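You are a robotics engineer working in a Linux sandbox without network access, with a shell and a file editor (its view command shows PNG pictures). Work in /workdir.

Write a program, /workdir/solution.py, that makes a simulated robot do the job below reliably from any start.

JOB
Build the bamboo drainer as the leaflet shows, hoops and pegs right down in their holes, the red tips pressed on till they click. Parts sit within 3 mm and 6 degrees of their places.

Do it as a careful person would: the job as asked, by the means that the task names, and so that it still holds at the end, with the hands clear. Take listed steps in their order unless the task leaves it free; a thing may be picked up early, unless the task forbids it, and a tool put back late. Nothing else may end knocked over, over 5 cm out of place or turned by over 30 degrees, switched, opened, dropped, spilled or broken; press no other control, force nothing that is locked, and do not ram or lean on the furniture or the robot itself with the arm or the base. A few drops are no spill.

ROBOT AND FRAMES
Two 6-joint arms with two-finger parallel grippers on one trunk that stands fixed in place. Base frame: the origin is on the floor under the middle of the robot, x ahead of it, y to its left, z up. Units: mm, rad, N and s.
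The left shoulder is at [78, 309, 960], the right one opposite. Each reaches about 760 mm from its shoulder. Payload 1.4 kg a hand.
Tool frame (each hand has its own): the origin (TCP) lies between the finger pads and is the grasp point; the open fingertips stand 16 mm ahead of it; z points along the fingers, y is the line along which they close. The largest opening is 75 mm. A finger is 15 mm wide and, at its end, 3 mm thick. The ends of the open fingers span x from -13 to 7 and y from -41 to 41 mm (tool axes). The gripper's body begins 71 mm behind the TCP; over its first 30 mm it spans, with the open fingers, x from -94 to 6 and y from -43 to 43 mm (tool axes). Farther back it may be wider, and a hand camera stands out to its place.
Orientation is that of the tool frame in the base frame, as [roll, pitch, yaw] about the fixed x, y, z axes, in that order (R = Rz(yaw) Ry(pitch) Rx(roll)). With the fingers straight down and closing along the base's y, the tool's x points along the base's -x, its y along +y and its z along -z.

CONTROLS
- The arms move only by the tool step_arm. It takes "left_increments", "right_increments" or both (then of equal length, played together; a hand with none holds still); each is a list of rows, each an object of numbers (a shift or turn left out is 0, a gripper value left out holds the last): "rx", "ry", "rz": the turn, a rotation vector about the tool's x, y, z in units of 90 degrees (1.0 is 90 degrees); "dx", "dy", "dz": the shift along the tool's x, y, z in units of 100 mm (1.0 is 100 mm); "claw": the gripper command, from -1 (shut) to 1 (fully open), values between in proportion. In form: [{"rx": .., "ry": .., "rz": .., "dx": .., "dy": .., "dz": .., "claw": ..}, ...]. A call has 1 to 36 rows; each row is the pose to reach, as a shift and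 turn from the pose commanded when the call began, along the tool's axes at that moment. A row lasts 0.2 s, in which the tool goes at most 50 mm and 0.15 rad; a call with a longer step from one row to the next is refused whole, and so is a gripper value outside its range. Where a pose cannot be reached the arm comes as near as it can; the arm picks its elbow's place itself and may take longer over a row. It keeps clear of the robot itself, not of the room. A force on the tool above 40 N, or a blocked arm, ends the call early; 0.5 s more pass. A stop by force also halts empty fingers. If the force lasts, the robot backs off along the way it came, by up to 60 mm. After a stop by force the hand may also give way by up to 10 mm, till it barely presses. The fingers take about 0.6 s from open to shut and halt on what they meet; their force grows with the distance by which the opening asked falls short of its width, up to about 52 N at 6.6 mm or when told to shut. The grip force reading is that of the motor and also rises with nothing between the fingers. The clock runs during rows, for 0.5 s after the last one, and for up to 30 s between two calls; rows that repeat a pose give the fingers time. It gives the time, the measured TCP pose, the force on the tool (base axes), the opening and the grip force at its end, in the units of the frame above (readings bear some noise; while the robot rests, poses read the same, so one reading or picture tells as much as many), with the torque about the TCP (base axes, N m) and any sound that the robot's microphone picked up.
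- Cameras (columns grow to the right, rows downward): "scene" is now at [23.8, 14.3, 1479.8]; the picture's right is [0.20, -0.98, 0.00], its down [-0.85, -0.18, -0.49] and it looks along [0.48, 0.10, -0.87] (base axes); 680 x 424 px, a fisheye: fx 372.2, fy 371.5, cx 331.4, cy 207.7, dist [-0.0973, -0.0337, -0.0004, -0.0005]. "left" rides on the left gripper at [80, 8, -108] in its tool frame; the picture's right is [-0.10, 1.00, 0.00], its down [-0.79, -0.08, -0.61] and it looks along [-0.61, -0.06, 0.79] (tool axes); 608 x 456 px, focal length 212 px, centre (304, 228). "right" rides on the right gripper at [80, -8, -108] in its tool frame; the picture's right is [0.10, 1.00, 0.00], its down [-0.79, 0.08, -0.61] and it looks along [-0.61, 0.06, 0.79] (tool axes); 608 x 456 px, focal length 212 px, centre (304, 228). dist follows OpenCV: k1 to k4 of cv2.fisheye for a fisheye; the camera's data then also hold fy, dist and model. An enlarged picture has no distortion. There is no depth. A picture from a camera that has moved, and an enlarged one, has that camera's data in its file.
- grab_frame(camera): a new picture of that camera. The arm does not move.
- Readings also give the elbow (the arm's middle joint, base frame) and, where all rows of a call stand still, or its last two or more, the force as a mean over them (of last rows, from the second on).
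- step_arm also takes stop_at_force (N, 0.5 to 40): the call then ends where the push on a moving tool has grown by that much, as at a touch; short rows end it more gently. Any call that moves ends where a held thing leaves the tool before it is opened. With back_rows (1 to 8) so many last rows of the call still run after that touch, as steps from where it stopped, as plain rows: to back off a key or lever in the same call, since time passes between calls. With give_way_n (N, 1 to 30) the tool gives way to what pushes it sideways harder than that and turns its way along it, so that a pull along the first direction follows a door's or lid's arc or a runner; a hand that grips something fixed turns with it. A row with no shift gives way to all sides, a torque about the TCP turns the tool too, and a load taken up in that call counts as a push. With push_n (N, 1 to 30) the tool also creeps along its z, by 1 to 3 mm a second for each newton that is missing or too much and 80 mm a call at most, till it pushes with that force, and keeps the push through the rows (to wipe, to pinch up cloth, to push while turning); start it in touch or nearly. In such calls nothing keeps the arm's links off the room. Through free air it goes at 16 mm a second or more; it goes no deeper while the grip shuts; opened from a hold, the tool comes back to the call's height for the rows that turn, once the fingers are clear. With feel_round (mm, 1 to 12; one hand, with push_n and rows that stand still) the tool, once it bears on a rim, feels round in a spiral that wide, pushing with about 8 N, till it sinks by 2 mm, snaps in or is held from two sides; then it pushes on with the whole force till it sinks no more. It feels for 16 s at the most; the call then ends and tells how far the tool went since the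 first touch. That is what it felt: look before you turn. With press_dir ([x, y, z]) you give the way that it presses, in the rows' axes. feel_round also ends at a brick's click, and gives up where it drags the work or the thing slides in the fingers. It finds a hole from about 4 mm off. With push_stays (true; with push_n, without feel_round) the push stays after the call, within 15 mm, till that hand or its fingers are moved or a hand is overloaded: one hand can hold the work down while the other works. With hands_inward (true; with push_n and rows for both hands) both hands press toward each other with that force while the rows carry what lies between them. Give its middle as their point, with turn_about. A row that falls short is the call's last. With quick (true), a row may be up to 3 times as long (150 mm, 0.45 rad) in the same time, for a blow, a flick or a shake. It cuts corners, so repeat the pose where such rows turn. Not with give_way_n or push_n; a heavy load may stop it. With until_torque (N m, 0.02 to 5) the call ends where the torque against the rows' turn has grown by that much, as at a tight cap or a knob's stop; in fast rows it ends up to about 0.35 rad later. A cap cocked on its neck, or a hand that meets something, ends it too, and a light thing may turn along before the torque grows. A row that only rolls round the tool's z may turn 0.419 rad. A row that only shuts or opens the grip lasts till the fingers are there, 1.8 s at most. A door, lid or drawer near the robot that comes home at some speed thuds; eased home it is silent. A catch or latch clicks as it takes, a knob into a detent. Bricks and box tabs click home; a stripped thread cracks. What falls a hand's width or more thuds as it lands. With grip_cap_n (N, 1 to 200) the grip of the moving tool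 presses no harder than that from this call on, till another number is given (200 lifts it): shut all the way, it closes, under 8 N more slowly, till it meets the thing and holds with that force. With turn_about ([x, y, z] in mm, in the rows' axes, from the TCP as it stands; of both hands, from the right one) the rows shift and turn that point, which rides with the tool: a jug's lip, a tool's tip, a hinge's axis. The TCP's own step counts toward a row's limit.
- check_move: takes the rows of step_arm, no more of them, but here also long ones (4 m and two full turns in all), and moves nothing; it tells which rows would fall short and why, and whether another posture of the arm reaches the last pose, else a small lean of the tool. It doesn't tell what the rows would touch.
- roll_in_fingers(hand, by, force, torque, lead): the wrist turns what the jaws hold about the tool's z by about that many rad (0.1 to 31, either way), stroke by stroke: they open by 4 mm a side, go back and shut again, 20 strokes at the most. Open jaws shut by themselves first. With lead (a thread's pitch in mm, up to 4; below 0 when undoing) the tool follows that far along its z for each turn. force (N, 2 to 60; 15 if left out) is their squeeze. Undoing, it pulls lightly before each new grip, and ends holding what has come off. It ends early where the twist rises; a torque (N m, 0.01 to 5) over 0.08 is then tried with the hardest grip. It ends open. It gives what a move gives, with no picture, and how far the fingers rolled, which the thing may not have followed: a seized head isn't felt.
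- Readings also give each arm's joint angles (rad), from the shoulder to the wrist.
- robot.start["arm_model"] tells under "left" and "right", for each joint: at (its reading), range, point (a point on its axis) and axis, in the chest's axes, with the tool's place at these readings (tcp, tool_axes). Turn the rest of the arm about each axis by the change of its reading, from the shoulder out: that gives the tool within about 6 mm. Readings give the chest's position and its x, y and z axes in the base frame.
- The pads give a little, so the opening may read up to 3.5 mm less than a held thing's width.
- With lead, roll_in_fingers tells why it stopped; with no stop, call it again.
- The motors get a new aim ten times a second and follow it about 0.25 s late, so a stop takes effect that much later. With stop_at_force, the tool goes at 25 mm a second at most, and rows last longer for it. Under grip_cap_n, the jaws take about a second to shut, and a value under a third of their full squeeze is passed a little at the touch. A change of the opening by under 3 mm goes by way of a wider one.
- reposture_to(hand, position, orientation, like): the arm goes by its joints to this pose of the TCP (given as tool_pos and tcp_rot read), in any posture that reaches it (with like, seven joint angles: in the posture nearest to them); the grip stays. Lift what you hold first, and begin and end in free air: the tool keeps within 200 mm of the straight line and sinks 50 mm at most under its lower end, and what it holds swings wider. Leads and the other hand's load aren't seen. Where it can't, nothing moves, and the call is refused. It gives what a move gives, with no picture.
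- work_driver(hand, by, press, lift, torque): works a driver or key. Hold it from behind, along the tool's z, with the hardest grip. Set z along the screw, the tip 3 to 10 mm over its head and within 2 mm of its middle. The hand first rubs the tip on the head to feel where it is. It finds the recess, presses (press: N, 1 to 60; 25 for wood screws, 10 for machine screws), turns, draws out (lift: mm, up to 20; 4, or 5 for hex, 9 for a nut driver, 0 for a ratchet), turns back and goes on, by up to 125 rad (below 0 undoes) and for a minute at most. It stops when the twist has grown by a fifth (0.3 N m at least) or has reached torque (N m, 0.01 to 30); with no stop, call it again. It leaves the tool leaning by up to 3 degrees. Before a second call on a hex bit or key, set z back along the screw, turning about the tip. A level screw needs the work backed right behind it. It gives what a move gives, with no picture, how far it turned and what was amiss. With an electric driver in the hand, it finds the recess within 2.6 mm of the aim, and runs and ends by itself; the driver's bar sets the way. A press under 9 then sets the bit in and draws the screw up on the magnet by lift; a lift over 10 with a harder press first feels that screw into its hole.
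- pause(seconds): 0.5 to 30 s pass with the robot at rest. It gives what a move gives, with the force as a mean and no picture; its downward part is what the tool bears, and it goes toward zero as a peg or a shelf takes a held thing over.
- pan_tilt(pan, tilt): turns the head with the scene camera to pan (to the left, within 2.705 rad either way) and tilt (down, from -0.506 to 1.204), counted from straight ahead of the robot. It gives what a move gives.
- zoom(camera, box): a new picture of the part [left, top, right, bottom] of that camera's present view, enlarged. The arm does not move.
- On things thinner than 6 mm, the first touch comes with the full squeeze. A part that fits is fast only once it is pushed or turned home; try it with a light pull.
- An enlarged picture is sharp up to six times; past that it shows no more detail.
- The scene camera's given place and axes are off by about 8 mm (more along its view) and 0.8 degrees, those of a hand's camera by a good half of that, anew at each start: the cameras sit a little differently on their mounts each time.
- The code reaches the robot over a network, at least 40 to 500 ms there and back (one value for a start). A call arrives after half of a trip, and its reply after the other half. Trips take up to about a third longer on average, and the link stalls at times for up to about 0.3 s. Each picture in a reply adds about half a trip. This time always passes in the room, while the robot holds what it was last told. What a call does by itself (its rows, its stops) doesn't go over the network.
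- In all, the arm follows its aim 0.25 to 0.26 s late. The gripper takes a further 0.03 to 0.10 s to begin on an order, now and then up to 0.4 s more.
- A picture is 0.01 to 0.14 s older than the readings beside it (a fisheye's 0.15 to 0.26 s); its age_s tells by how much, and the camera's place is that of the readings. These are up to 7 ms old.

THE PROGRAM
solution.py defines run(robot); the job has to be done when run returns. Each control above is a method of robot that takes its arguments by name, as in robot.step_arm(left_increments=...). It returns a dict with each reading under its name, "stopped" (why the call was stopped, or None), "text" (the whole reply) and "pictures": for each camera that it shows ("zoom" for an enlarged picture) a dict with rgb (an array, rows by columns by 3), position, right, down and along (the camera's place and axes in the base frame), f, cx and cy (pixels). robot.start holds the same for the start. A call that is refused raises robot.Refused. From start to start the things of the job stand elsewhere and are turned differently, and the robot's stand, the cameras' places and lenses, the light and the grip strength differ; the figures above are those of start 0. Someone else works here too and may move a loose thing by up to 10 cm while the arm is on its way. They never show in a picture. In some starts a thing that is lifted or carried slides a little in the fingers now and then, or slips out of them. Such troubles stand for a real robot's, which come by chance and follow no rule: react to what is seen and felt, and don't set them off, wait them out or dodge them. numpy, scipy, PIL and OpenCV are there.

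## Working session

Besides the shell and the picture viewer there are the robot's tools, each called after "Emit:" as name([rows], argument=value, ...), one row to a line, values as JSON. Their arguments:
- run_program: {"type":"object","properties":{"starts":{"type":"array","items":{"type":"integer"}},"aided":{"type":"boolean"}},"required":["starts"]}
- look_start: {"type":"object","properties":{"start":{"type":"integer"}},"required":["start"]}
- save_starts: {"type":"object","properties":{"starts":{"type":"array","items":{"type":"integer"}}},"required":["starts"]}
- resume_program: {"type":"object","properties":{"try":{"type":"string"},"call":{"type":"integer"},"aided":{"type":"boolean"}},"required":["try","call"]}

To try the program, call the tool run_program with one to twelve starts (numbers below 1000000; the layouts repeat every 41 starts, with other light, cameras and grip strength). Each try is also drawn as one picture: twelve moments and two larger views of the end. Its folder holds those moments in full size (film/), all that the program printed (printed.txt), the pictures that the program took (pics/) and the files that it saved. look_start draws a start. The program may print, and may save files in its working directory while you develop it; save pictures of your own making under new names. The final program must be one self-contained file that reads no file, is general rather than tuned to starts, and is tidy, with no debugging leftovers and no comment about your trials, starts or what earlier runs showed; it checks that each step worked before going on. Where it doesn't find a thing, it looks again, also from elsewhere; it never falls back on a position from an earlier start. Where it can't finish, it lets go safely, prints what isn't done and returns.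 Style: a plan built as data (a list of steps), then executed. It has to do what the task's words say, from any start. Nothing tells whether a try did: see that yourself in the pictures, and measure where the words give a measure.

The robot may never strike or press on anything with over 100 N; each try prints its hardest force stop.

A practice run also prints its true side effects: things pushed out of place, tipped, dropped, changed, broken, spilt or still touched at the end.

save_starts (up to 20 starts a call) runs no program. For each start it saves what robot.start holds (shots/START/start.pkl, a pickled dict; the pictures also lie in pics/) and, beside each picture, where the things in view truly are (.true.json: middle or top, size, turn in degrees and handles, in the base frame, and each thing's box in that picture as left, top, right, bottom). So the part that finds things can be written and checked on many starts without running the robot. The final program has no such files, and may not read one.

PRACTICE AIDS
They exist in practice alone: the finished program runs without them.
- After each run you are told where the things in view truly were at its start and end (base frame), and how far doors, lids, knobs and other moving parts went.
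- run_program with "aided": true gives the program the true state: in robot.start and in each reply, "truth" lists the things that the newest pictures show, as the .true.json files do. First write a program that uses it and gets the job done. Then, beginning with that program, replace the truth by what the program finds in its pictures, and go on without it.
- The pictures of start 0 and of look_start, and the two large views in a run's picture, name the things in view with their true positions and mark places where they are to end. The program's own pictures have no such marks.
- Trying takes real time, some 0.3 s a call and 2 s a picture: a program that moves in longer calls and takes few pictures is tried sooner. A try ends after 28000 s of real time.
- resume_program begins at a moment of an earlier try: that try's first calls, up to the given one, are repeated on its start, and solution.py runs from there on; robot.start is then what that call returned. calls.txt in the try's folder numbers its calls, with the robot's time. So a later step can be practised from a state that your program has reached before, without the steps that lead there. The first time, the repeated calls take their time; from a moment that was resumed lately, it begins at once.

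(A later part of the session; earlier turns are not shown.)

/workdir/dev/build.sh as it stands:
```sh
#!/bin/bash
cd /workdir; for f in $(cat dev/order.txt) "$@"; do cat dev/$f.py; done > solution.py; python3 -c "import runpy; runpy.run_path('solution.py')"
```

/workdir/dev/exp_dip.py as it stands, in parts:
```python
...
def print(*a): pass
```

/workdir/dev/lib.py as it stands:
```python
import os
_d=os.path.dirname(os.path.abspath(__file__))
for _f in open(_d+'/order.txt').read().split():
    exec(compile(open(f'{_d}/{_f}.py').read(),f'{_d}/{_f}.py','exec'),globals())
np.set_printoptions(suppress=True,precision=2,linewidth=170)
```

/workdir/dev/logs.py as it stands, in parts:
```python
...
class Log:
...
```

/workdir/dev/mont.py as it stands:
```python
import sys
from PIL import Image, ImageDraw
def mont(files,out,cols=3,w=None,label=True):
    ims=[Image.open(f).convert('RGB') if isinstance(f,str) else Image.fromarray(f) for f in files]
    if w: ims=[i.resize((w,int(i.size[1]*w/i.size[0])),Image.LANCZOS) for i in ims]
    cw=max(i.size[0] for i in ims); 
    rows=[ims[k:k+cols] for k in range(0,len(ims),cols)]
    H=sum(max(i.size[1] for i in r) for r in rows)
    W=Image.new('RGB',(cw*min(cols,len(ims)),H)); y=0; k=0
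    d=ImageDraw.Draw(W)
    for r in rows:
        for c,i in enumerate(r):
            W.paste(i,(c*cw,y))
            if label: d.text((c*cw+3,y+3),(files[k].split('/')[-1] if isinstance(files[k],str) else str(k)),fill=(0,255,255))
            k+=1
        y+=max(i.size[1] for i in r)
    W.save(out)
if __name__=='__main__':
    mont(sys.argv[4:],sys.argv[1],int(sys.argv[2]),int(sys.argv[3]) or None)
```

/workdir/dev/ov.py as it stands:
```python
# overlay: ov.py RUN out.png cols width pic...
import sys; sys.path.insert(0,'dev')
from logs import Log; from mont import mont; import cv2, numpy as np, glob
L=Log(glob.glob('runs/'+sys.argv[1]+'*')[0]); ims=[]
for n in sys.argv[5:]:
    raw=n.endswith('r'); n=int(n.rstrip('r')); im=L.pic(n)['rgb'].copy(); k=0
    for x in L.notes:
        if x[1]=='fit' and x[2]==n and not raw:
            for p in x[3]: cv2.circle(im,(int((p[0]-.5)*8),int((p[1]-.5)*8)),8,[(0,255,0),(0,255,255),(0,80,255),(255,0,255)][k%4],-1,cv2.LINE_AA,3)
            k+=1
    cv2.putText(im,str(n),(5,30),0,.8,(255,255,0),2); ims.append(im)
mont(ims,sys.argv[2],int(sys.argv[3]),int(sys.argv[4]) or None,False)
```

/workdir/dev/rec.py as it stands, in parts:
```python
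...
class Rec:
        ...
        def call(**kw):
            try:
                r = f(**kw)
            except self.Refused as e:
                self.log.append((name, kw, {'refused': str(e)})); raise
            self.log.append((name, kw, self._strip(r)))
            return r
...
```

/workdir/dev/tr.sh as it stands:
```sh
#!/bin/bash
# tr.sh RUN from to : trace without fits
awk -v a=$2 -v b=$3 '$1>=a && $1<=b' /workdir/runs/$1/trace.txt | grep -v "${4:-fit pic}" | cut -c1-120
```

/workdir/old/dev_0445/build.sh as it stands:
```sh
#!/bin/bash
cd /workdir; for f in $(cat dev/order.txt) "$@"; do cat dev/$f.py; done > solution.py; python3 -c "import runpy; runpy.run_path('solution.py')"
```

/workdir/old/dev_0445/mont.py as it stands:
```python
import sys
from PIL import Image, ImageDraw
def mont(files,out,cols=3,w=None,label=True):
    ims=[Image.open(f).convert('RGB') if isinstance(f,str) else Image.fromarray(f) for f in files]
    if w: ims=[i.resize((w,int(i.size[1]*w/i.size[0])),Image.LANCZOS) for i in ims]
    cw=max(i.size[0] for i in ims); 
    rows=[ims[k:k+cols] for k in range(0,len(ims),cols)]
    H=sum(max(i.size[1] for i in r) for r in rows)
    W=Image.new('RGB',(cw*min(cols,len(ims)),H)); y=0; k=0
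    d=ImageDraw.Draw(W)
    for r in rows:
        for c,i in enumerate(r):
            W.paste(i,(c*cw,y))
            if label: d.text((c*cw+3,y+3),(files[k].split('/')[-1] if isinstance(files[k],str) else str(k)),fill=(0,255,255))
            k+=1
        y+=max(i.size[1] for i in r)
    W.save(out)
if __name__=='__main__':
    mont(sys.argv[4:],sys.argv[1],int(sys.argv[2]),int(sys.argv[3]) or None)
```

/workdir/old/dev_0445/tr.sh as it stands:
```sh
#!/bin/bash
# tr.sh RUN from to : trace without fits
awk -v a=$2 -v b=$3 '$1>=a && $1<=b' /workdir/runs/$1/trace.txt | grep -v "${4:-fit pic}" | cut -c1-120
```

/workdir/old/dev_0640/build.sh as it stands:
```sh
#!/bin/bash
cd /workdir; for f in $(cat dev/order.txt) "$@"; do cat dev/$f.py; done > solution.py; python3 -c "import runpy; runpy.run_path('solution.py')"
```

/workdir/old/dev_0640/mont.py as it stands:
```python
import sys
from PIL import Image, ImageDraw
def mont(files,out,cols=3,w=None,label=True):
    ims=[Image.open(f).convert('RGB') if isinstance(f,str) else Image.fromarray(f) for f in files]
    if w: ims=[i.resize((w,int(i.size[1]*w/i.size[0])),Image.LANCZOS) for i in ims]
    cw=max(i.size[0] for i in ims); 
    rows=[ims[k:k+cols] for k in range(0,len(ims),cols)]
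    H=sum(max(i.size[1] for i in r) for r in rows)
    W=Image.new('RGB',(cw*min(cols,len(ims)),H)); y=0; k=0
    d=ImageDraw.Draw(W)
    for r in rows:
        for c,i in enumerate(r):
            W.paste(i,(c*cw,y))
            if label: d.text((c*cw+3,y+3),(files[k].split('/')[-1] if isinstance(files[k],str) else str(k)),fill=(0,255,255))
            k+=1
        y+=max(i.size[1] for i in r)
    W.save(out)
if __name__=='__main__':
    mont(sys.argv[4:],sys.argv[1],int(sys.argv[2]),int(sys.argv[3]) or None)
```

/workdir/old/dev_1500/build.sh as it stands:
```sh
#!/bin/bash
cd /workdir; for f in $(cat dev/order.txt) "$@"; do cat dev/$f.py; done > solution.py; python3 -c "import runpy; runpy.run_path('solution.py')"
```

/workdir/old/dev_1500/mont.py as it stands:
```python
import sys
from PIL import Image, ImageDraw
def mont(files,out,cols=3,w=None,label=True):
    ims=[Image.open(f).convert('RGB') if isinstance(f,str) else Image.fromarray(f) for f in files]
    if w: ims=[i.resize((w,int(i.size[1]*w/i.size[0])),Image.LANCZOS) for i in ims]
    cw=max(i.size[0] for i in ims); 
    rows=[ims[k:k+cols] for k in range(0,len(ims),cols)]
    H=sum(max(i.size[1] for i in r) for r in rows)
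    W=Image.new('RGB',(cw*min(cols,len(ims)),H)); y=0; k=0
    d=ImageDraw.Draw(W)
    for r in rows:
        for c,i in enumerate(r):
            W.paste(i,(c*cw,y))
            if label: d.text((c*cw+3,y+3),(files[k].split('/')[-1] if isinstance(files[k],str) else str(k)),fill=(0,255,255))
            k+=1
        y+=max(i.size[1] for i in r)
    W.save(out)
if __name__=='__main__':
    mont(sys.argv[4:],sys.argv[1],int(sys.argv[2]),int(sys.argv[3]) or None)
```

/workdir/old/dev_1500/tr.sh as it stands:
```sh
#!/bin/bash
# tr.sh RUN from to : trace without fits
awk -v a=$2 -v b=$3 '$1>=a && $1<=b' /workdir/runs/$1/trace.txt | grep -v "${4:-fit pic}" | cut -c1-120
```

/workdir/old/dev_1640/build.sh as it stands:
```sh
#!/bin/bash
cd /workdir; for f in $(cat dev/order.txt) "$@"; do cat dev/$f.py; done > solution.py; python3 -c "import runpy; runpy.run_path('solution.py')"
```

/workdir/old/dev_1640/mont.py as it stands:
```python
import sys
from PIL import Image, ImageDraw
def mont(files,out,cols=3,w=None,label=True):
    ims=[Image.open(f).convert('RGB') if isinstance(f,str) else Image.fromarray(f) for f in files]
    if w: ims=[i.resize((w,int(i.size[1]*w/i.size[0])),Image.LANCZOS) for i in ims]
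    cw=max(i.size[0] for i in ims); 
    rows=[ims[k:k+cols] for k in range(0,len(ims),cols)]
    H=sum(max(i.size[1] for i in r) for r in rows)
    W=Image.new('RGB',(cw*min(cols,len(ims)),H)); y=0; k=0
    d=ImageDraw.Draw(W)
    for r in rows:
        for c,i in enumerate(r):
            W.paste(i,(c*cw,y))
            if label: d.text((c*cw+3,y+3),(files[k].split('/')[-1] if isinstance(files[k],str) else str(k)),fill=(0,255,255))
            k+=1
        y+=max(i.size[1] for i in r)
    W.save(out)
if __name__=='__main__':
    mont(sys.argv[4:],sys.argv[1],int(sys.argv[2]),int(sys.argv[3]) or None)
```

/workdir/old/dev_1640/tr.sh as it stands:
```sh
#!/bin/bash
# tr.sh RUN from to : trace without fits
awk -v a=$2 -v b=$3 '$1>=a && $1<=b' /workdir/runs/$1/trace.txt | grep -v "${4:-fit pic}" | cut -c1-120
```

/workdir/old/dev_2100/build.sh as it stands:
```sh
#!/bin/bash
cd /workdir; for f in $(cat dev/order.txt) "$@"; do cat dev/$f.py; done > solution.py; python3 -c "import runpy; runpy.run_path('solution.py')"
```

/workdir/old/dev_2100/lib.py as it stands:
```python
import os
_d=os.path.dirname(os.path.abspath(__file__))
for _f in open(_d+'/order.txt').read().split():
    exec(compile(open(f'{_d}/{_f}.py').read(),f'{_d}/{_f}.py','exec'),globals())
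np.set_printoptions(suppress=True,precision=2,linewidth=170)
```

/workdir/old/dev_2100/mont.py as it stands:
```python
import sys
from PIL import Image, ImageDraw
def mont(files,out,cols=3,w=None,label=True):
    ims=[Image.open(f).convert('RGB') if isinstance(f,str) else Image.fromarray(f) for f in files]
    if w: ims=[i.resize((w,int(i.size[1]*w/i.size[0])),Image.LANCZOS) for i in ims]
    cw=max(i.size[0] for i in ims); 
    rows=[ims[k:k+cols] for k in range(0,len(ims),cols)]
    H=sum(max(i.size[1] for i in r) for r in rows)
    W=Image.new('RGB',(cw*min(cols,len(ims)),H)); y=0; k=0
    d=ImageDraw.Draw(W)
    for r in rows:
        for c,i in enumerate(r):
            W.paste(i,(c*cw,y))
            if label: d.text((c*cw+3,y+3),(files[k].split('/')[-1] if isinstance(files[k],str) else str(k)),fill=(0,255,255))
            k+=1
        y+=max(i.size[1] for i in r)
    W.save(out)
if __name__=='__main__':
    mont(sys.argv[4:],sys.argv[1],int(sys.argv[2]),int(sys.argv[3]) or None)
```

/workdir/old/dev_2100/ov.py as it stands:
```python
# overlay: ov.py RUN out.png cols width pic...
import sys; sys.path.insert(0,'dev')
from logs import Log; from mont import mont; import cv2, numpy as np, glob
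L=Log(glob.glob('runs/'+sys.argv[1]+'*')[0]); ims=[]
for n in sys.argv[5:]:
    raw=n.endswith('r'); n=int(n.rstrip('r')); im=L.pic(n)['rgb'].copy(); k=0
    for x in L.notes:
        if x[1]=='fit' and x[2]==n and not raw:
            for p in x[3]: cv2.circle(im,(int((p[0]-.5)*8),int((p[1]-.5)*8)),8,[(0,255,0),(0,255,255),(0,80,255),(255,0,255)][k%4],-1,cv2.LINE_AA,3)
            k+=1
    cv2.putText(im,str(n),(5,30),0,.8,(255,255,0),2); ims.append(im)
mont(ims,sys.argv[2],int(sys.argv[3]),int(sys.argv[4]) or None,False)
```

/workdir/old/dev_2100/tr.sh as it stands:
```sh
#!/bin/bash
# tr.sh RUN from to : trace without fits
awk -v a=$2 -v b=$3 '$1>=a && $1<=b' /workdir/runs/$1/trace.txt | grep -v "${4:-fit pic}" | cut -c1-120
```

View /workdir/runs/039_start31/film.png

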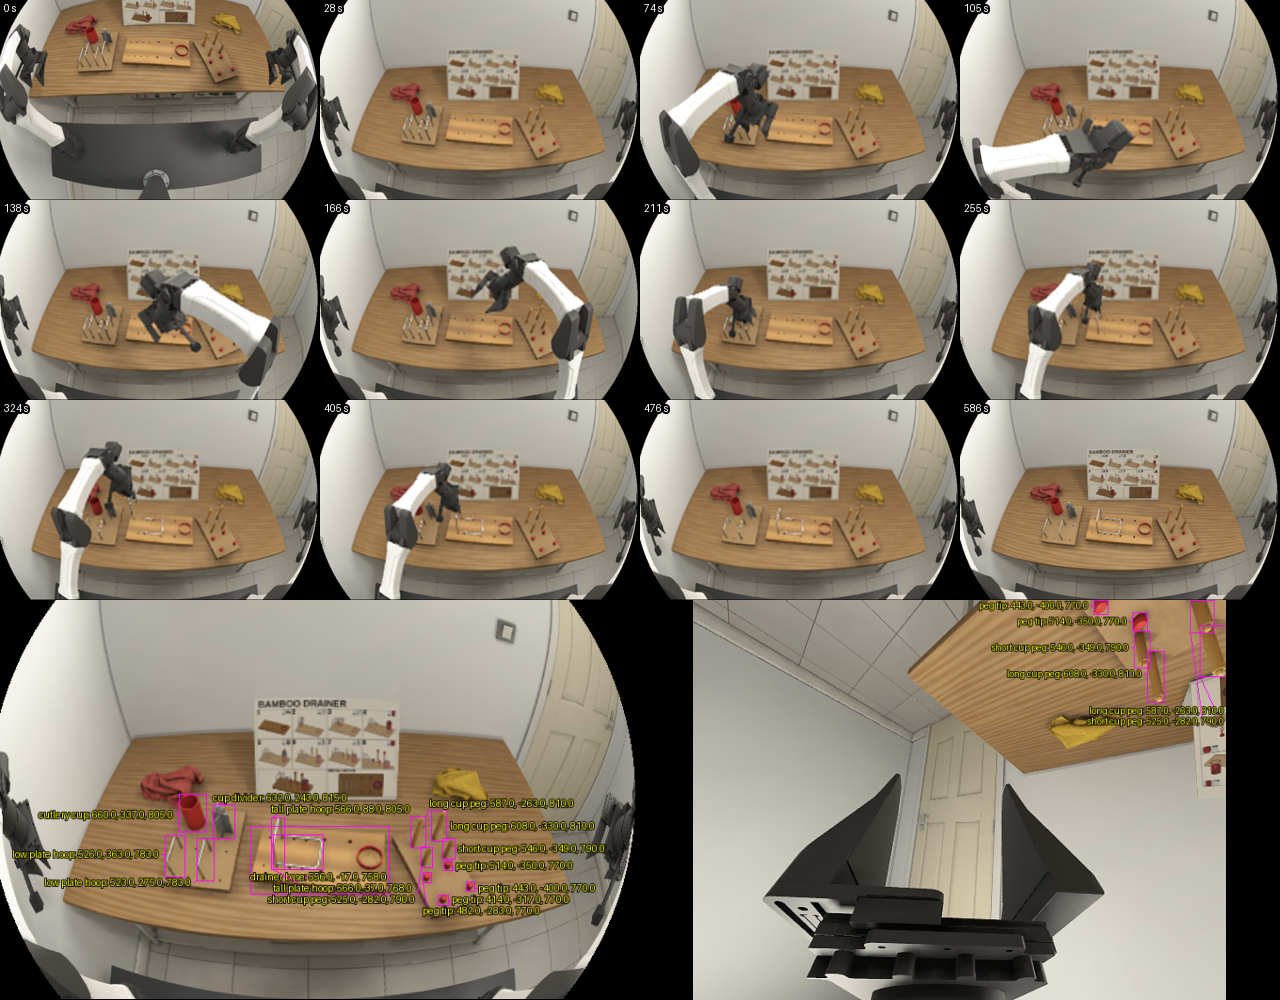

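```bash
cd /workdir; ls runs/039_start31/pics | sed -n 30,90p | tr '\n' ' '; echo; sed -n 130,215p runs/039_start31/calls.txt | cut -c1-70 | awk '{printf "%s | ", $0} END {print ""}' | cut -c1-3000
```

```text
020_zoom.png 022_zoom.json 022_zoom.png 023_zoom.json 023_zoom.png 024_zoom.json 024_zoom.png 025_zoom.json 025_zoom.png 029_zoom.json 029_zoom.png 030_zoom.json 030_zoom.png 034_zoom.json 034_zoom.png 035_zoom.json 035_zoom.png 039_zoom.json 039_zoom.png 040_zoom.json 040_zoom.png 045_zoom.json 045_zoom.png 046_zoom.json 046_zoom.png 050_zoom.json 050_zoom.png 054_zoom.json 054_zoom.png 058_zoom.json 058_zoom.png 061_zoom.json 061_zoom.png 064_zoom.json 064_zoom.png 065_zoom.json 065_zoom.png 066_zoom.json 066_zoom.png 070_zoom.json 070_zoom.png 071_zoom.json 071_zoom.png 075_zoom.json 075_zoom.png 076_zoom.json 076_zoom.png 080_zoom.json 080_zoom.png 081_zoom.json 081_zoom.png 084_zoom.json 084_zoom.png 085_zoom.json 085_zoom.png 089_zoom.json 089_zoom.png 093_zoom.json 093_zoom.png 096_zoom.json 096_zoom.png 
130 276.4 s zoom | 131 276.9 s zoom | 132 278.7 s step_arm | 133 280.6 s step_arm | 134 282.6 s step_arm | 135 282.9 s zoom | 136 283.4 s zoom | 137 284.9 s step_arm | 138 291.3 s step_arm | 139 292.6 s step_arm | 140 292.9 s zoom | 141 293.4 s zoom | 142 294.0 s zoom | 143 294.7 s zoom | 144 305.3 s step_arm | 145 305.6 s zoom | 146 307.9 s step_arm | 147 308.3 s zoom | 148 309.8 s step_arm | 149 311.8 s step_arm | 150 313.6 s step_arm | 151 316.5 s step_arm | 152 319.7 s step_arm | 153 320.0 s zoom | 154 324.4 s step_arm | 155 324.7 s zoom | 156 328.2 s step_arm | 157 328.6 s zoom | 158 331.0 s step_arm | 159 331.3 s zoom | 160 333.4 s step_arm | 161 334.8 s step_arm | 162 336.0 s step_arm | 163 336.4 s zoom | 164 337.7 s zoom | 165 342.3 s step_arm | 166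 348.6 s step_arm | 167 348.9 s zoom | 168 349.4 s zoom | 169 349.9 s zoom | 170 356.3 s step_arm | 171 356.6 s zoom | 172 359.9 s step_arm | 173 360.2 s zoom | 174 363.1 s step_arm | 175 363.4 s zoom | 176 365.7 s step_arm | 177 367.0 s step_arm | 178 368.2 s step_arm | 179 369.5 s step_arm | 180 369.8 s zoom | 181 372.0 s step_arm | 182 373.2 s step_arm | 183 374.5 s step_arm | 184 375.7 s step_arm | 185 383.8 s step_arm | 186 391.9 s step_arm | 187 393.1 s step_arm | 188 394.2 s step_arm | 189 395.6 s step_arm | 190 396.8 s step_arm | 191 398.2 s step_arm | 192 399.8 s step_arm | 193 401.1 s step_arm | 194 402.3 s step_arm | 195 403.5 s step_arm | 196 404.8 s step_arm | 197 406.0 s step_arm | 198 406.3 s zoom | 199 408.4 s step_arm | 200 409.6 s step_arm | 201 410.8 s step_arm | 202 412.0 s step_arm | 203 420.0 s step_arm | 204 428.0 s step_arm | 205 429.6 s step_arm | 206 430.7 s step_arm | 207 431.8 s step_arm | 208 432.8 s step_arm | 209 433.8 s step_arm | 210 435.2 s step_arm | 211 436.2 s step_arm | 212 437.3 s step_arm | 213 438.8 s step_arm | 214 439.8 s step_arm | 215 441.6 s step_arm | 
```

```bash
cd /workdir; python3 - <<'EOF'
import sys; sys.path.insert(0,'dev')
from mont import mont; import cv2
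ims=[]
for n in (147,153,155,157,159,163,164,167,173):
    im=cv2.imread('runs/039_start31/pics/%03d_zoom.png'%n)[:,:,::-1].copy(); cv2.putText(im,str(n),(5,30),0,1,(255,255,0),2); ims.append(im)
mont(ims,'/tmp/o.png',3,420,False)
EOF
```

```text
[ WARN:0@0.011] global loadsave.cpp:275 findDecoder imread_('runs/039_start31/pics/147_zoom.png'): can't open/read file: check file path/integrity
Traceback (most recent call last):
  File "<stdin>", line 5, in <module>
TypeError: 'NoneType' object is not subscriptable
```

```bash
cd /workdir; ls runs/039_start31/pics/*.png | xargs -n1 basename | cut -d_ -f1 | tr '\n' ' '; echo; grep -c . runs/039_start31/calls.txt; grep zoom runs/039_start31/calls.txt | cut -d' ' -f1 | tr '\n' ' '
```

```text
000 000 000 006 007 008 009 010 011 013 015 017 018 019 020 022 023 024 025 029 030 034 035 039 040 045 046 050 054 058 061 064 065 066 070 071 075 076 080 081 084 085 089 093 096 100 102 103 104 107 109 120 123 125 127 133 134 155 156 160 161 166 167 168 169 172 174 180 183 185 187 191 192 196 197 198 200 202 205 210 230 249 253 266 269 270 271 273 274 275 276 277 278 279 280 281 284 286 288 304 305 306 307 308 309 310 311 313 314 315 316 317 318 319 320 
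282
6 7 8 9 10 11 12 13 14 15 16 17 18 19 20 23 24 27 28 31 32 36 37 40 43 46 49 51 52 53 56 57 60 61 64 65 68 69 72 75 78 81 83 84 85 87 89 99 101 103 105 110 111 130 131 135 136 140 141 142 143 145 147 153 155 157 159 163 164 167 168 169 171 173 175 180 198 216 220 232 235 236 237 238 239 240 241 242 243 244 245 246 248 250 252 267 268 269 270 271 272 273 274 275 276 277 278 279 280 281 282 
```

```bash
cd /workdir; cat > dev/bycall.py <<'EOF'
# bycall.py RUN out cols width call...   pictures of a plain run by call number
import sys,glob,os; sys.path.insert(0,'dev')
from mont import mont; import cv2
d='runs/'+sys.argv[1]
calls=[int(l.split()[0]) for l in open(d+'/calls.txt') if 'zoom' in l]
files=sorted(glob.glob(d+'/pics/*_zoom.png'),key=lambda f:int(os.path.basename(f).split('_')[0]))
assert len(calls)==len(files),(len(calls),len(files))
m=dict(zip(calls,files)); ims=[]
for n in map(int,sys.argv[5:]):
    im=cv2.imread(m[n])[:,:,::-1].copy(); cv2.putText(im,str(n),(5,30),0,1,(255,255,0),2); ims.append(im)
mont(ims,sys.argv[2],int(sys.argv[3]),int(sys.argv[4]),False)
EOF
python3 dev/bycall.py 039_start31 /tmp/o.png 3 420 147 153 155 157 159 163 164 167 173
```

```text
(no output)
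```

View /tmp/o.png

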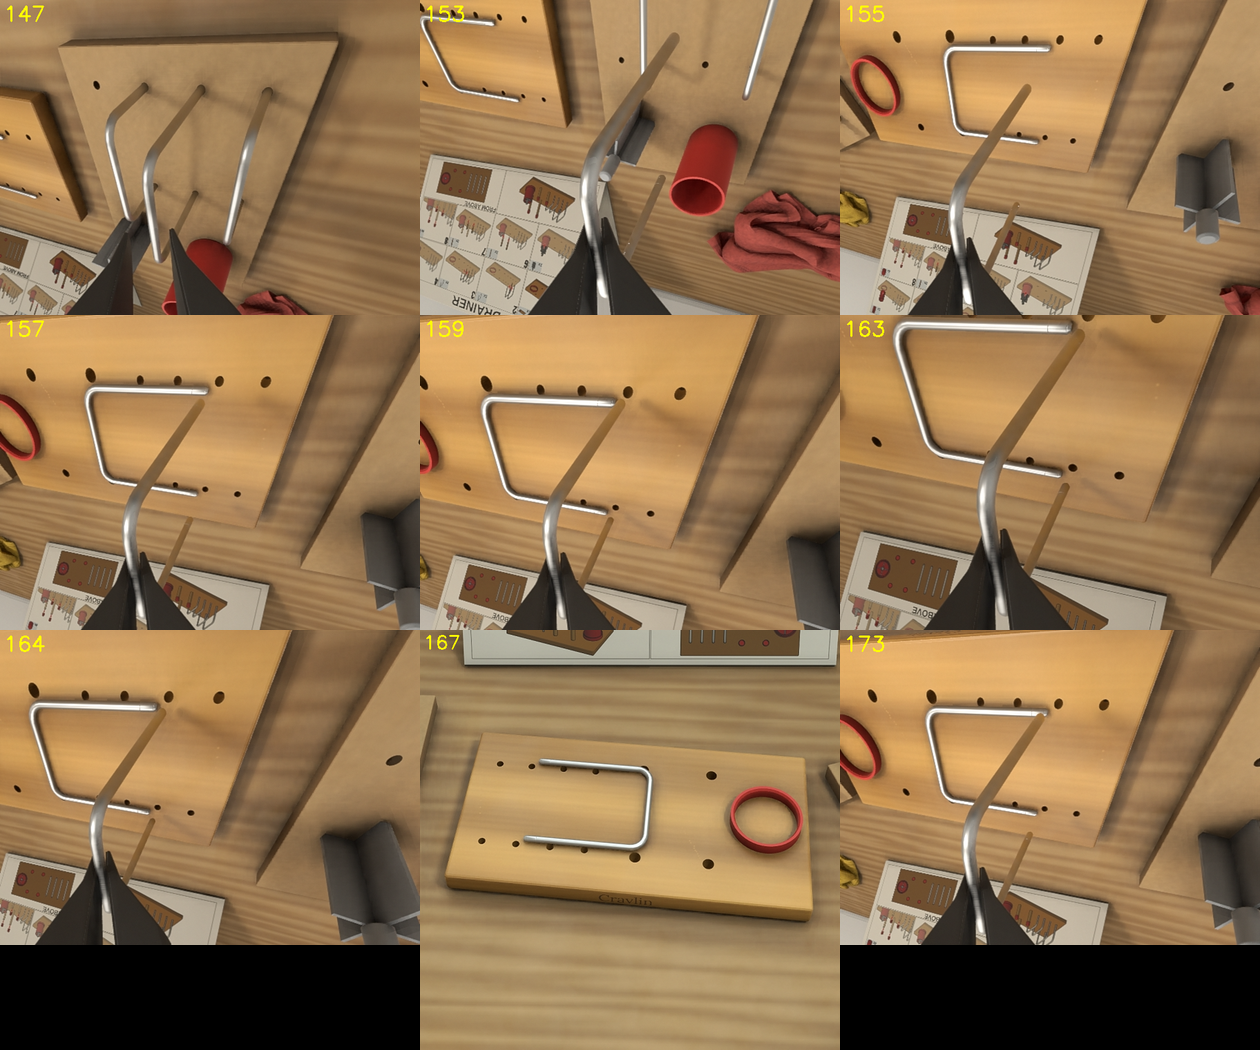

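```bash
cd /workdir; python3 dev/bycall.py 039_start31 /tmp/o.png 3 420 99 101 103 105 110 111 130 131 135; sed -n 99,140p runs/039_start31/calls.txt | awk '{printf "%s %s %s | ", $1,$2,substr($4,1,4)}'; ls runs/039_start31
```

```text
99 219.1 zoom | 100 222.6 step | 101 222.9 zoom | 102 226.8 step | 103 227.1 zoom | 104 229.9 step | 105 230.2 zoom | 106 232.6 step | 107 233.8 step | 108 235.1 step | 109 236.2 step | 110 236.5 zoom | 111 237.9 zoom | 112 239.3 step | 113 247.4 step | 114 255.2 step | 115 256.2 step | 116 257.4 step | 117 258.8 step | 118 260.2 step | 119 261.3 step | 120 262.7 step | 121 263.7 step | 122 265.4 step | 123 266.4 step | 124 267.8 step | 125 268.8 step | 126 272.2 step | 127 273.6 step | 128 274.8 step | 129 276.1 step | 130 276.4 zoom | 131 276.9 zoom | 132 278.7 step | 133 280.6 step | 134 282.6 step | 135 282.9 zoom | 136 283.4 zoom | 137 284.9 step | 138 291.3 step | 139 292.6 step | 140 292.9 zoom | calls.txt
film
film.png
pics
printed.txt
solution.py
```

View /tmp/o.png

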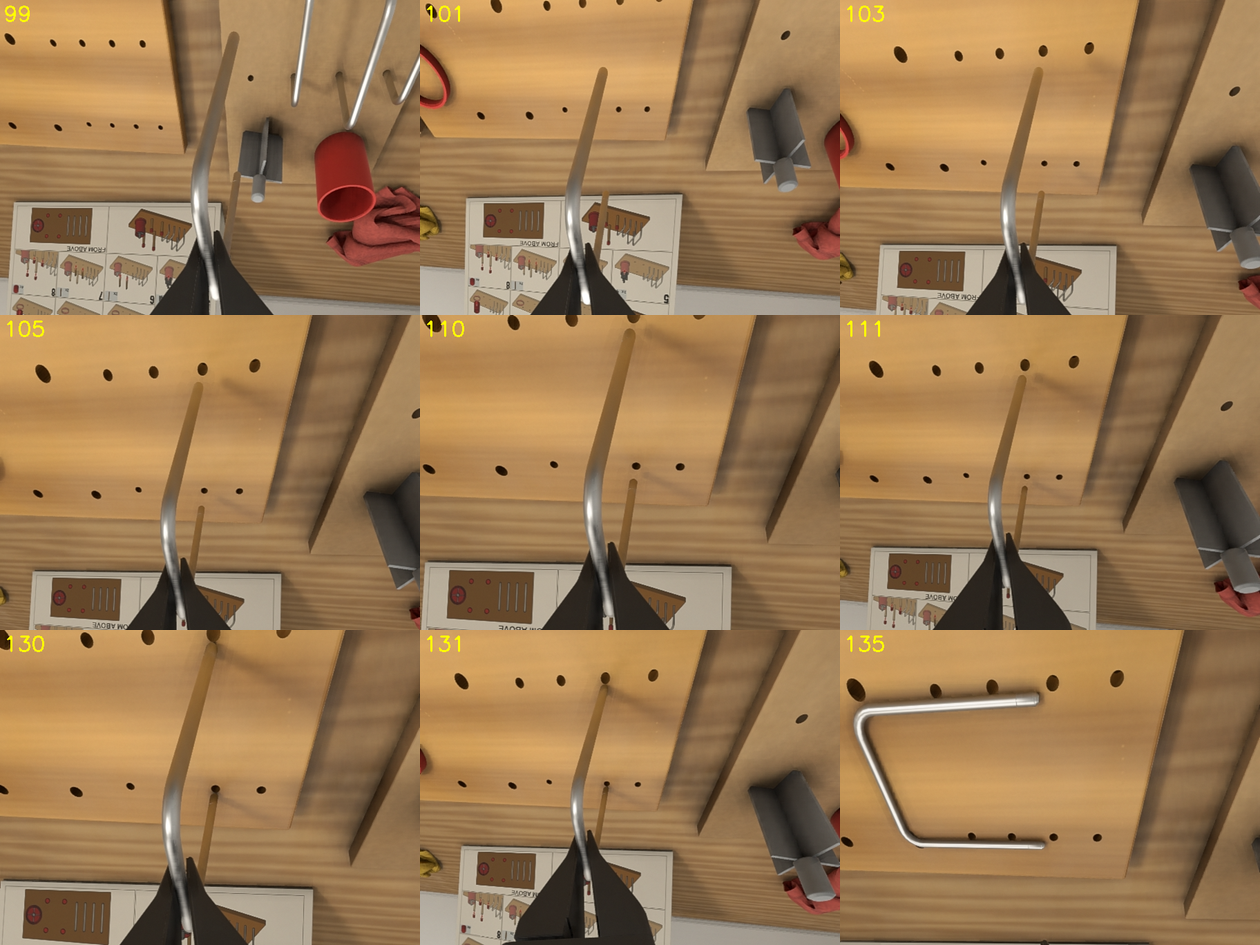

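```bash
cd /workdir; bash dev/build.sh rec dbg
```

```text
(no output)
```

Emit:
run_program(starts=[31,38], aided=true)

```text
start 31: the program ran to its end; ended at 1945 s after 1024 calls; force stops 1, the hardest at 40 N; side effects: none; picture: runs/040_start31/film.png
truly, at the start (base frame, mm): drainer base middle [556.0, -17.0, 758.0], turned -95.0 degrees; tall plate hoop middle [525.0, 319.0, 801.0], turned -92.0 degrees; tall plate hoop middle [521.0, 231.0, 801.0], turned -92.0 degrees; low plate hoop middle [526.0, 363.0, 783.0], turned -92.0 degrees; low plate hoop middle [523.0, 275.0, 783.0], turned -92.0 degrees; cutlery cup middle [660.0, 337.0, 805.0], turned -92.0 degrees; cup divider middle [632.0, 243.0, 815.0], turned 167.0 degrees; long cup peg middle [587.0, -263.0, 810.0], turned -73.0 degrees; long cup peg middle [608.0, -330.0, 810.0], turned -73.0 degrees; short cup peg middle [525.0, -282.0, 790.0], turned -73.0 degrees; short cup peg middle [546.0, -349.0, 790.0], turned -73.0 degrees; peg tip middle [482.0, -283.0, 770.0], turned 75.0 degrees; peg tip middle [514.0, -350.0, 770.0], turned 29.0 degrees; peg tip middle [414.0, -317.0, 770.0], turned 107.0 degrees; peg tip middle [443.0, -400.0, 770.0], turned -67.0 degrees; peg packing middle [517.0, -322.0, 750.0], turned -73.0 degrees
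truly, at the end (base frame, mm): drainer base middle [556.0, -18.0, 758.0], turned -95.0 degrees; tall plate hoop middle [569.0, 117.0, 805.0], turned -95.0 degrees; tall plate hoop middle [566.0, 90.0, 805.0], turned -95.0 degrees; low plate hoop middle [563.0, 56.0, 787.0], turned -95.0 degrees; low plate hoop middle [560.0, 23.0, 787.0], turned -95.0 degrees; cutlery cup middle [546.0, -142.0, 810.0], turned -141.0 degrees; cup divider middle [547.0, -142.0, 824.0], turned 82.0 degrees; long cup peg middle [607.0, -27.0, 814.0], turned -51.0 degrees; long cup peg middle [601.0, -94.0, 814.0], turned -61.0 degrees; short cup peg middle [508.0, -18.0, 794.0], turned -24.0 degrees; short cup peg middle [501.0, -84.0, 794.0], turned 33.0 degrees; peg tip middle [601.0, -94.0, 883.0], turned 134.0 degrees; peg tip middle [607.0, -27.0, 883.0], turned 98.0 degrees; peg tip middle [501.0, -84.0, 843.0], turned 161.0 degrees; peg tip middle [508.0, -18.0, 843.0], turned 13.0 degrees
Once more: the hand does not see the base where it was.
Once more: the hand does not see the base where it was.
Once more: stopped in row 3 (left hand): the force on the tool passed its limit at 40 N (the readings are from after the stop).
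Once more: the hand does not see the base where it was.
The drainer is built.

start 38: the program ran to its end; ended at 1506 s after 830 calls; force stops 0; side effects: none; picture: runs/040_start38/film.png
truly, at the start (base frame, mm): drainer base middle [598.0, -72.0, 758.0], turned -82.0 degrees; tall plate hoop middle [514.0, 260.0, 801.0], turned -84.0 degrees; tall plate hoop middle [523.0, 173.0, 801.0], turned -84.0 degrees; low plate hoop middle [509.0, 304.0, 783.0], turned -84.0 degrees; low plate hoop middle [519.0, 216.0, 783.0], turned -84.0 degrees; cutlery cup middle [625.0, 314.0, 805.0], turned 20.0 degrees; cup divider middle [672.0, 184.0, 815.0], turned 14.0 degrees; long cup peg middle [573.0, -332.0, 810.0], turned -91.0 degrees; short cup peg middle [507.0, -401.0, 790.0], turned -91.0 degrees; peg tip middle [444.0, -329.0, 770.0], turned 89.0 degrees; peg tip middle [490.0, -431.0, 770.0], turned -76.0 degrees; peg tip middle [393.0, -303.0, 770.0], turned 73.0 degrees; peg tip middle [377.0, -427.0, 770.0], turned 117.0 degrees; peg packing middle [488.0, -365.0, 750.0], turned -91.0 degrees; hoop packing middle [576.0, 245.0, 750.0], turned -84.0 degrees
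truly, at the end (base frame, mm): drainer base middle [598.0, -72.0, 758.0], turned -82.0 degrees; tall plate hoop middle [584.0, 32.0, 805.0], turned -82.0 degrees; tall plate hoop middle [579.0, 64.0, 805.0], turned -82.0 degrees; low plate hoop middle [588.0, 1.0, 787.0], turned -82.0 degrees; low plate hoop middle [592.0, -30.0, 787.0], turned -82.0 degrees; cutlery cup middle [617.0, -195.0, 810.0], turned 10.0 degrees; cup divider middle [617.0, -196.0, 824.0], turned 8.0 degrees; long cup peg middle [650.0, -70.0, 814.0], turned -72.0 degrees; long cup peg middle [659.0, -136.0, 814.0], turned -52.0 degrees; short cup peg middle [551.0, -84.0, 794.0], turned -71.0 degrees; short cup peg middle [560.0, -150.0, 794.0], turned -125.0 degrees; peg tip middle [659.0, -136.0, 883.0], turned 163.0 degrees; peg tip middle [650.0, -70.0, 883.0], turned -74.0 degrees; peg tip middle [560.0, -150.0, 843.0], turned 122.0 degrees; peg tip middle [551.0, -84.0, 843.0], turned -141.0 degrees
The drainer is built.
```

```bash
cd /workdir; cp old/solution_2230.py /tmp/fallback.py; bash dev/tr.sh 040_start31 80 150 XXX | grep -v "slack\|settle" | cut -c1-130 | head -70
```

```text
 86 TAKE tall hoop [510 229 807] lean 22 left 
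 88    fit pic 46 solids 53 sup 0.79 n 452 moved [0.5 -1.8 -1.5][-0.0 0.2 -0.3]
 90    fit pic 47 solids 53 sup 0.73 n 391 moved [0.2 0.2 -0.5][0.1 0.1 -0.0]
 95   opening 4.6 grip 59.1
 98    fit pic 48 solids 13 sup 0.86 n 160 moved [0.4 0.1 -0.3][1.1 -0.6 0.0]
 98 FIT [-106.2 0.0 -18.0] base [0.0 0.0 1.0]
100    fit pic 49 solids 13 sup 0.89 n 134 moved [-0.0 -0.0 -0.0][-0.0 -0.0 -0.0]
100    fit pic 49 solids 14 sup 0.91 n 235 moved [-0.6 -2.2 -0.5][0.3 0.8 -0.2]
100   look  ERR [0.9 0.6 -1.1] tilt true 5 mine 5
102    fit pic 50 solids 13 sup 0.87 n 134 moved [0.0 0.0 -0.2][0.0 0.0 0.0]
102    fit pic 50 solids 14 sup 0.22 n 224 moved [1.2 -0.7 0.2][0.1 0.0 -0.2]
103    fit pic 51 solids 14 sup 0.21 n 194 moved [0.5 -0.6 0.1][0.2 0.0 -0.2]
103  WHOLE False
103  retreat Trouble: the hand does not see the base where it was
108 FIT [-106.2 0.0 -18.0] base [0.0 0.0 1.0]
110    fit pic 55 solids 13 sup 0.86 n 134 moved [-0.1 -0.0 0.1][-0.0 0.0 -0.0]
110    fit pic 55 solids 14 sup 0.91 n 190 moved [3.8 -4.2 2.8][-0.2 0.3 -0.4]
110   look  ERR [0.5 0.4 -1.9] tilt true 6 mine 7
111   REBASE [-0.1 0.5 -2.6 1.1 -0.3 0.0]
112    fit pic 56 solids 13 sup 0.87 n 134 moved [-0.1 0.0 0.0][0.0 -0.0 0.0]
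112    fit pic 56 solids 14 sup 0.90 n 227 moved [5.1 -1.2 1.9][0.2 0.2 0.0]
112   look  ERR [1.1 0.5 -1.6] tilt true 1 mine 1
114    fit pic 57 solids 13 sup 0.88 n 134 moved [-0.0 -0.0 0.0][0.0 0.0 -0.0]
114    fit pic 57 solids 14 sup 0.88 n 206 moved [-1.3 0.0 1.4][-0.1 -0.1 0.0]
114   look  ERR [1.2 0.4 -2.2] tilt true 1 mine 1
114  enter lean 22 [1.0 -1.1 36.2][-0.0 0.2 -0.1]
117    fit pic 58 solids 13 sup 0.90 n 171 moved [0.0 -0.0 0.3][0.0 0.1 -0.0]
117    fit pic 58 solids 13 sup 0.94 n 100 moved [-0.8 1.0 -2.3][0.0 -0.2 0.0]
117   look [1.1 -1.1 28.1][0.2 0.9 -0.1] ERR [1.1 0.1 -1.3] tilt true 2 mine 1
123   wriggle [-0.2 0.3 16.2][0.4 -0.1 0.2] F [1 -0 -2]
123   corr [0.0 0.0 0.0] bias [0.0 0.0 0.0]
124   bear 0.0 [1.1 0.8 15.3][0.1 -0.3 0.2] F [2 -0 3]
125   bear 3.0 [-0.9 1.0 13.1][0.3 -0.2 0.1] F [-10 3 -1]
126   bear 3.0 [-0.6 0.9 13.2][0.3 -0.2 0.1] F [-7 2 -0]
127   bear 0.0 [0.6 0.0 21.0][-0.0 -0.5 0.0] F [-0 0 -1]
128   go [2.3 -0.7 20.0][0.0 -0.5 0.1] F [-6 3 -2]
128  enter lean 23 [2.3 -0.7 20.0][0.0 -0.5 0.1]
134    fit pic 59 solids 13 sup 0.89 n 172 moved [0.0 0.0 0.1][0.2 0.0 -0.0]
134    fit pic 59 solids 13 sup 0.17 n 108 moved [0.2 0.7 -0.5][0.1 -0.0 -0.0]
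135    fit pic 60 solids 14 sup 0.38 n 198 moved [1.1 2.0 -2.6][-0.3 0.3 0.1]
135  WHOLE False
135  retreat Trouble: the hand does not see the base where it was
136   REBASE [0.1 -1.0 2.7 -2.0 0.0 -0.1]
136   go [19.4 -7.5 159.8][-4.2 -10.7 -0.2] F [5 -2 3]
137  PUT BACK
137 FIT [66.0 -60.0 -17.0] hoop packing [0.0 0.0 1.0]
139    fit pic 61 solids 13 sup 0.85 n 138 moved [-0.0 0.0 -0.1][0.0 0.1 -0.0]
139    fit pic 61 solids 40 sup 0.79 n 229 moved [0.8 -2.0 -0.0][-0.0 0.0 -0.3]
139   look  ERR [1.3 0.4 -1.6] tilt true 1 mine 1
141    fit pic 62 solids 13 sup 0.86 n 138 moved [-0.0 0.0 -0.0][0.0 0.0 0.0]
141    fit pic 62 solids 40 sup 0.78 n 275 moved [0.6 2.8 -1.0][0.0 -0.0 0.2]
141   look  ERR [2.0 0.2 -0.6] tilt true 1 mine 1
143    fit pic 63 solids 13 sup 0.87 n 138 moved [-0.0 0.0 -0.1][-0.0 0.0 0.0]
143    fit pic 63 solids 40 sup 0.77 n 289 moved [-0.1 -0.0 0.2][0.0 0.1 -0.0]
143   look  ERR [3.0 1.1 -0.7] tilt true 0 mine 0
143  enter lean 23 [0.7 -0.6 33.8][-0.0 -0.1 -0.3]
149    fit pic 64 solids 13 sup 0.84 n 171 moved [0.0 -0.0 0.0][0.0 0.1 -0.0]
149    fit pic 64 solids 40 sup 0.82 n 220 moved [-0.1 0.4 -0.5][0.0 -0.1 0.0]
149   look [1.5 0.2 27.0][0.2 -0.2 -0.2] ERR [2.7 0.7 -0.5] tilt true 0 mine 0
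```

```bash
cd /workdir; cp old/solution_2230.py solution.py; python3 dev/ov.py 040_start31 /tmp/o.png 3 420 49 50 51 58 59 60; python3 - <<'EOF'
import sys; sys.path.insert(0,'dev')
from lib import *; from logs import Log
L=Log('runs/040_start31')
for i in list(range(96,105))+list(range(108,137)):
    n,k,r=L.log[i]
    if n=='step_arm': print(i,len(k.get('left_increments',[])),'t%.1f'%r['time'],np.degrees(np.array(r['left_joint angles'])[[0,1,3,4,5,6]]).round(1),np.round(r['left_tool_pos']),np.round(r['left_force']))
EOF
```

```text
96 11 t205.9 [ 4.1 31.6 55.  65.9 78.5  4.7] [ 526.  230. 1030.] [-5.  0. -3.]
98 8 t210.3 [19.3 44.2 38.2 63.9 81.4 16.7] [ 553.   88. 1021.] [-4.  2. -5.]
100 8 t213.9 [20.  53.  36.7 60.9 81.7 17.1] [569.  76. 953.] [-11.   4.  -4.]
103 12 t219.1 [19.6 44.2 37.7 59.8 81.4 17.2] [ 567.   79. 1032.] [ 8. -2.  3.]
104 26 t225.2 [-45.5 -14.5  80.4  78.4  89.6   0.2] [ 242.  483. 1150.] [1. 1. 0.]
108 26 t233.1 [18.9 43.4 38.2 63.1 81.4 16.8] [ 556.   90. 1029.] [-5.  3. -5.]
110 8 t236.7 [19.7 55.2 35.3 61.5 81.5 16.8] [571.  78. 940.] [-7.  3. -3.]
112 4 t239.7 [19.8 56.  39.4 56.3 81.4 16.9] [577.  74. 916.] [10. -3.  2.]
114 3 t242.3 [19.8 55.8 41.6 54.8 81.4 16.9] [576.  74. 908.] [ 1.  0. -1.]
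115 2 t243.5 [19.8 56.1 41.7 54.4 81.4 16.9] [577.  74. 905.] [ 6. -2.  0.]
117 3 t246.2 [19.7 56.  43.2 53.3 81.4 16.9] [577.  75. 898.] [ 5. -2.  0.]
118 2 t247.4 [19.8 55.8 43.3 53.3 81.5 16.9] [576.  75. 899.] [ 4. -1.  0.]
119 2 t248.7 [19.8 54.9 44.2 52.3 81.5 16.9] [578.  74. 904.] [ 7. -2.  1.]
120 2 t249.9 [19.8 54.2 46.2 51.2 81.6 16.9] [576.  75. 901.] [ 6. -2.  0.]
121 36 t258.0 [19.8 53.1 50.3 47.4 81.2 17.1] [576.  73. 894.] [ 4. -1. -1.]
122 36 t266.0 [20.  52.7 50.8 47.8 82.  17.2] [574.  75. 893.] [ 1. -0. -2.]
123 1 t267.1 [19.8 52.4 51.6 46.9 81.9 17.2] [574.  76. 892.] [ 2. -0.  3.]
124 3 t268.6 [19.9 52.1 52.6 46.4 82.  17.1] [573.  76. 890.] [-10.   3.  -1.]
125 1 t269.6 [19.9 52.2 52.4 46.5 82.  17.1] [573.  76. 890.] [-7.  2. -0.]
126 3 t271.0 [19.8 52.  51.1 47.6 81.7 17.1] [574.  76. 898.] [-0.  0. -1.]
127 3 t272.5 [19.9 52.8 49.9 48.  81.7 17. ] [576.  75. 897.] [-6.  3. -2.]
128 2 t273.8 [19.9 53.6 48.  49.8 81.6 17. ] [575.  74. 898.] [-4.  1. -1.]
129 2 t275.0 [19.8 53.7 47.5 50.4 81.6 16.9] [574.  76. 900.] [-2.  2. -0.]
130 2 t276.2 [19.8 53.6 46.8 50.8 81.6 16.9] [576.  75. 904.] [-6.  2. -2.]
131 2 t277.4 [19.8 54.  46.9 50.6 81.6 16.9] [576.  75. 899.] [-6.  1. -0.]
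132 2 t278.6 [19.9 53.8 46.7 51.  81.6 17. ] [575.  75. 903.] [-11.   4.  -2.]
135 18 t284.9 [19.4 44.4 36.2 59.  81.  16.8] [ 573.   78. 1040.] [ 5. -2.  3.]
136 26 t291.0 [-47.  -15.4  83.8  76.9  88.   -0.3] [ 239.  484. 1138.] [1. 1. 1.]
```

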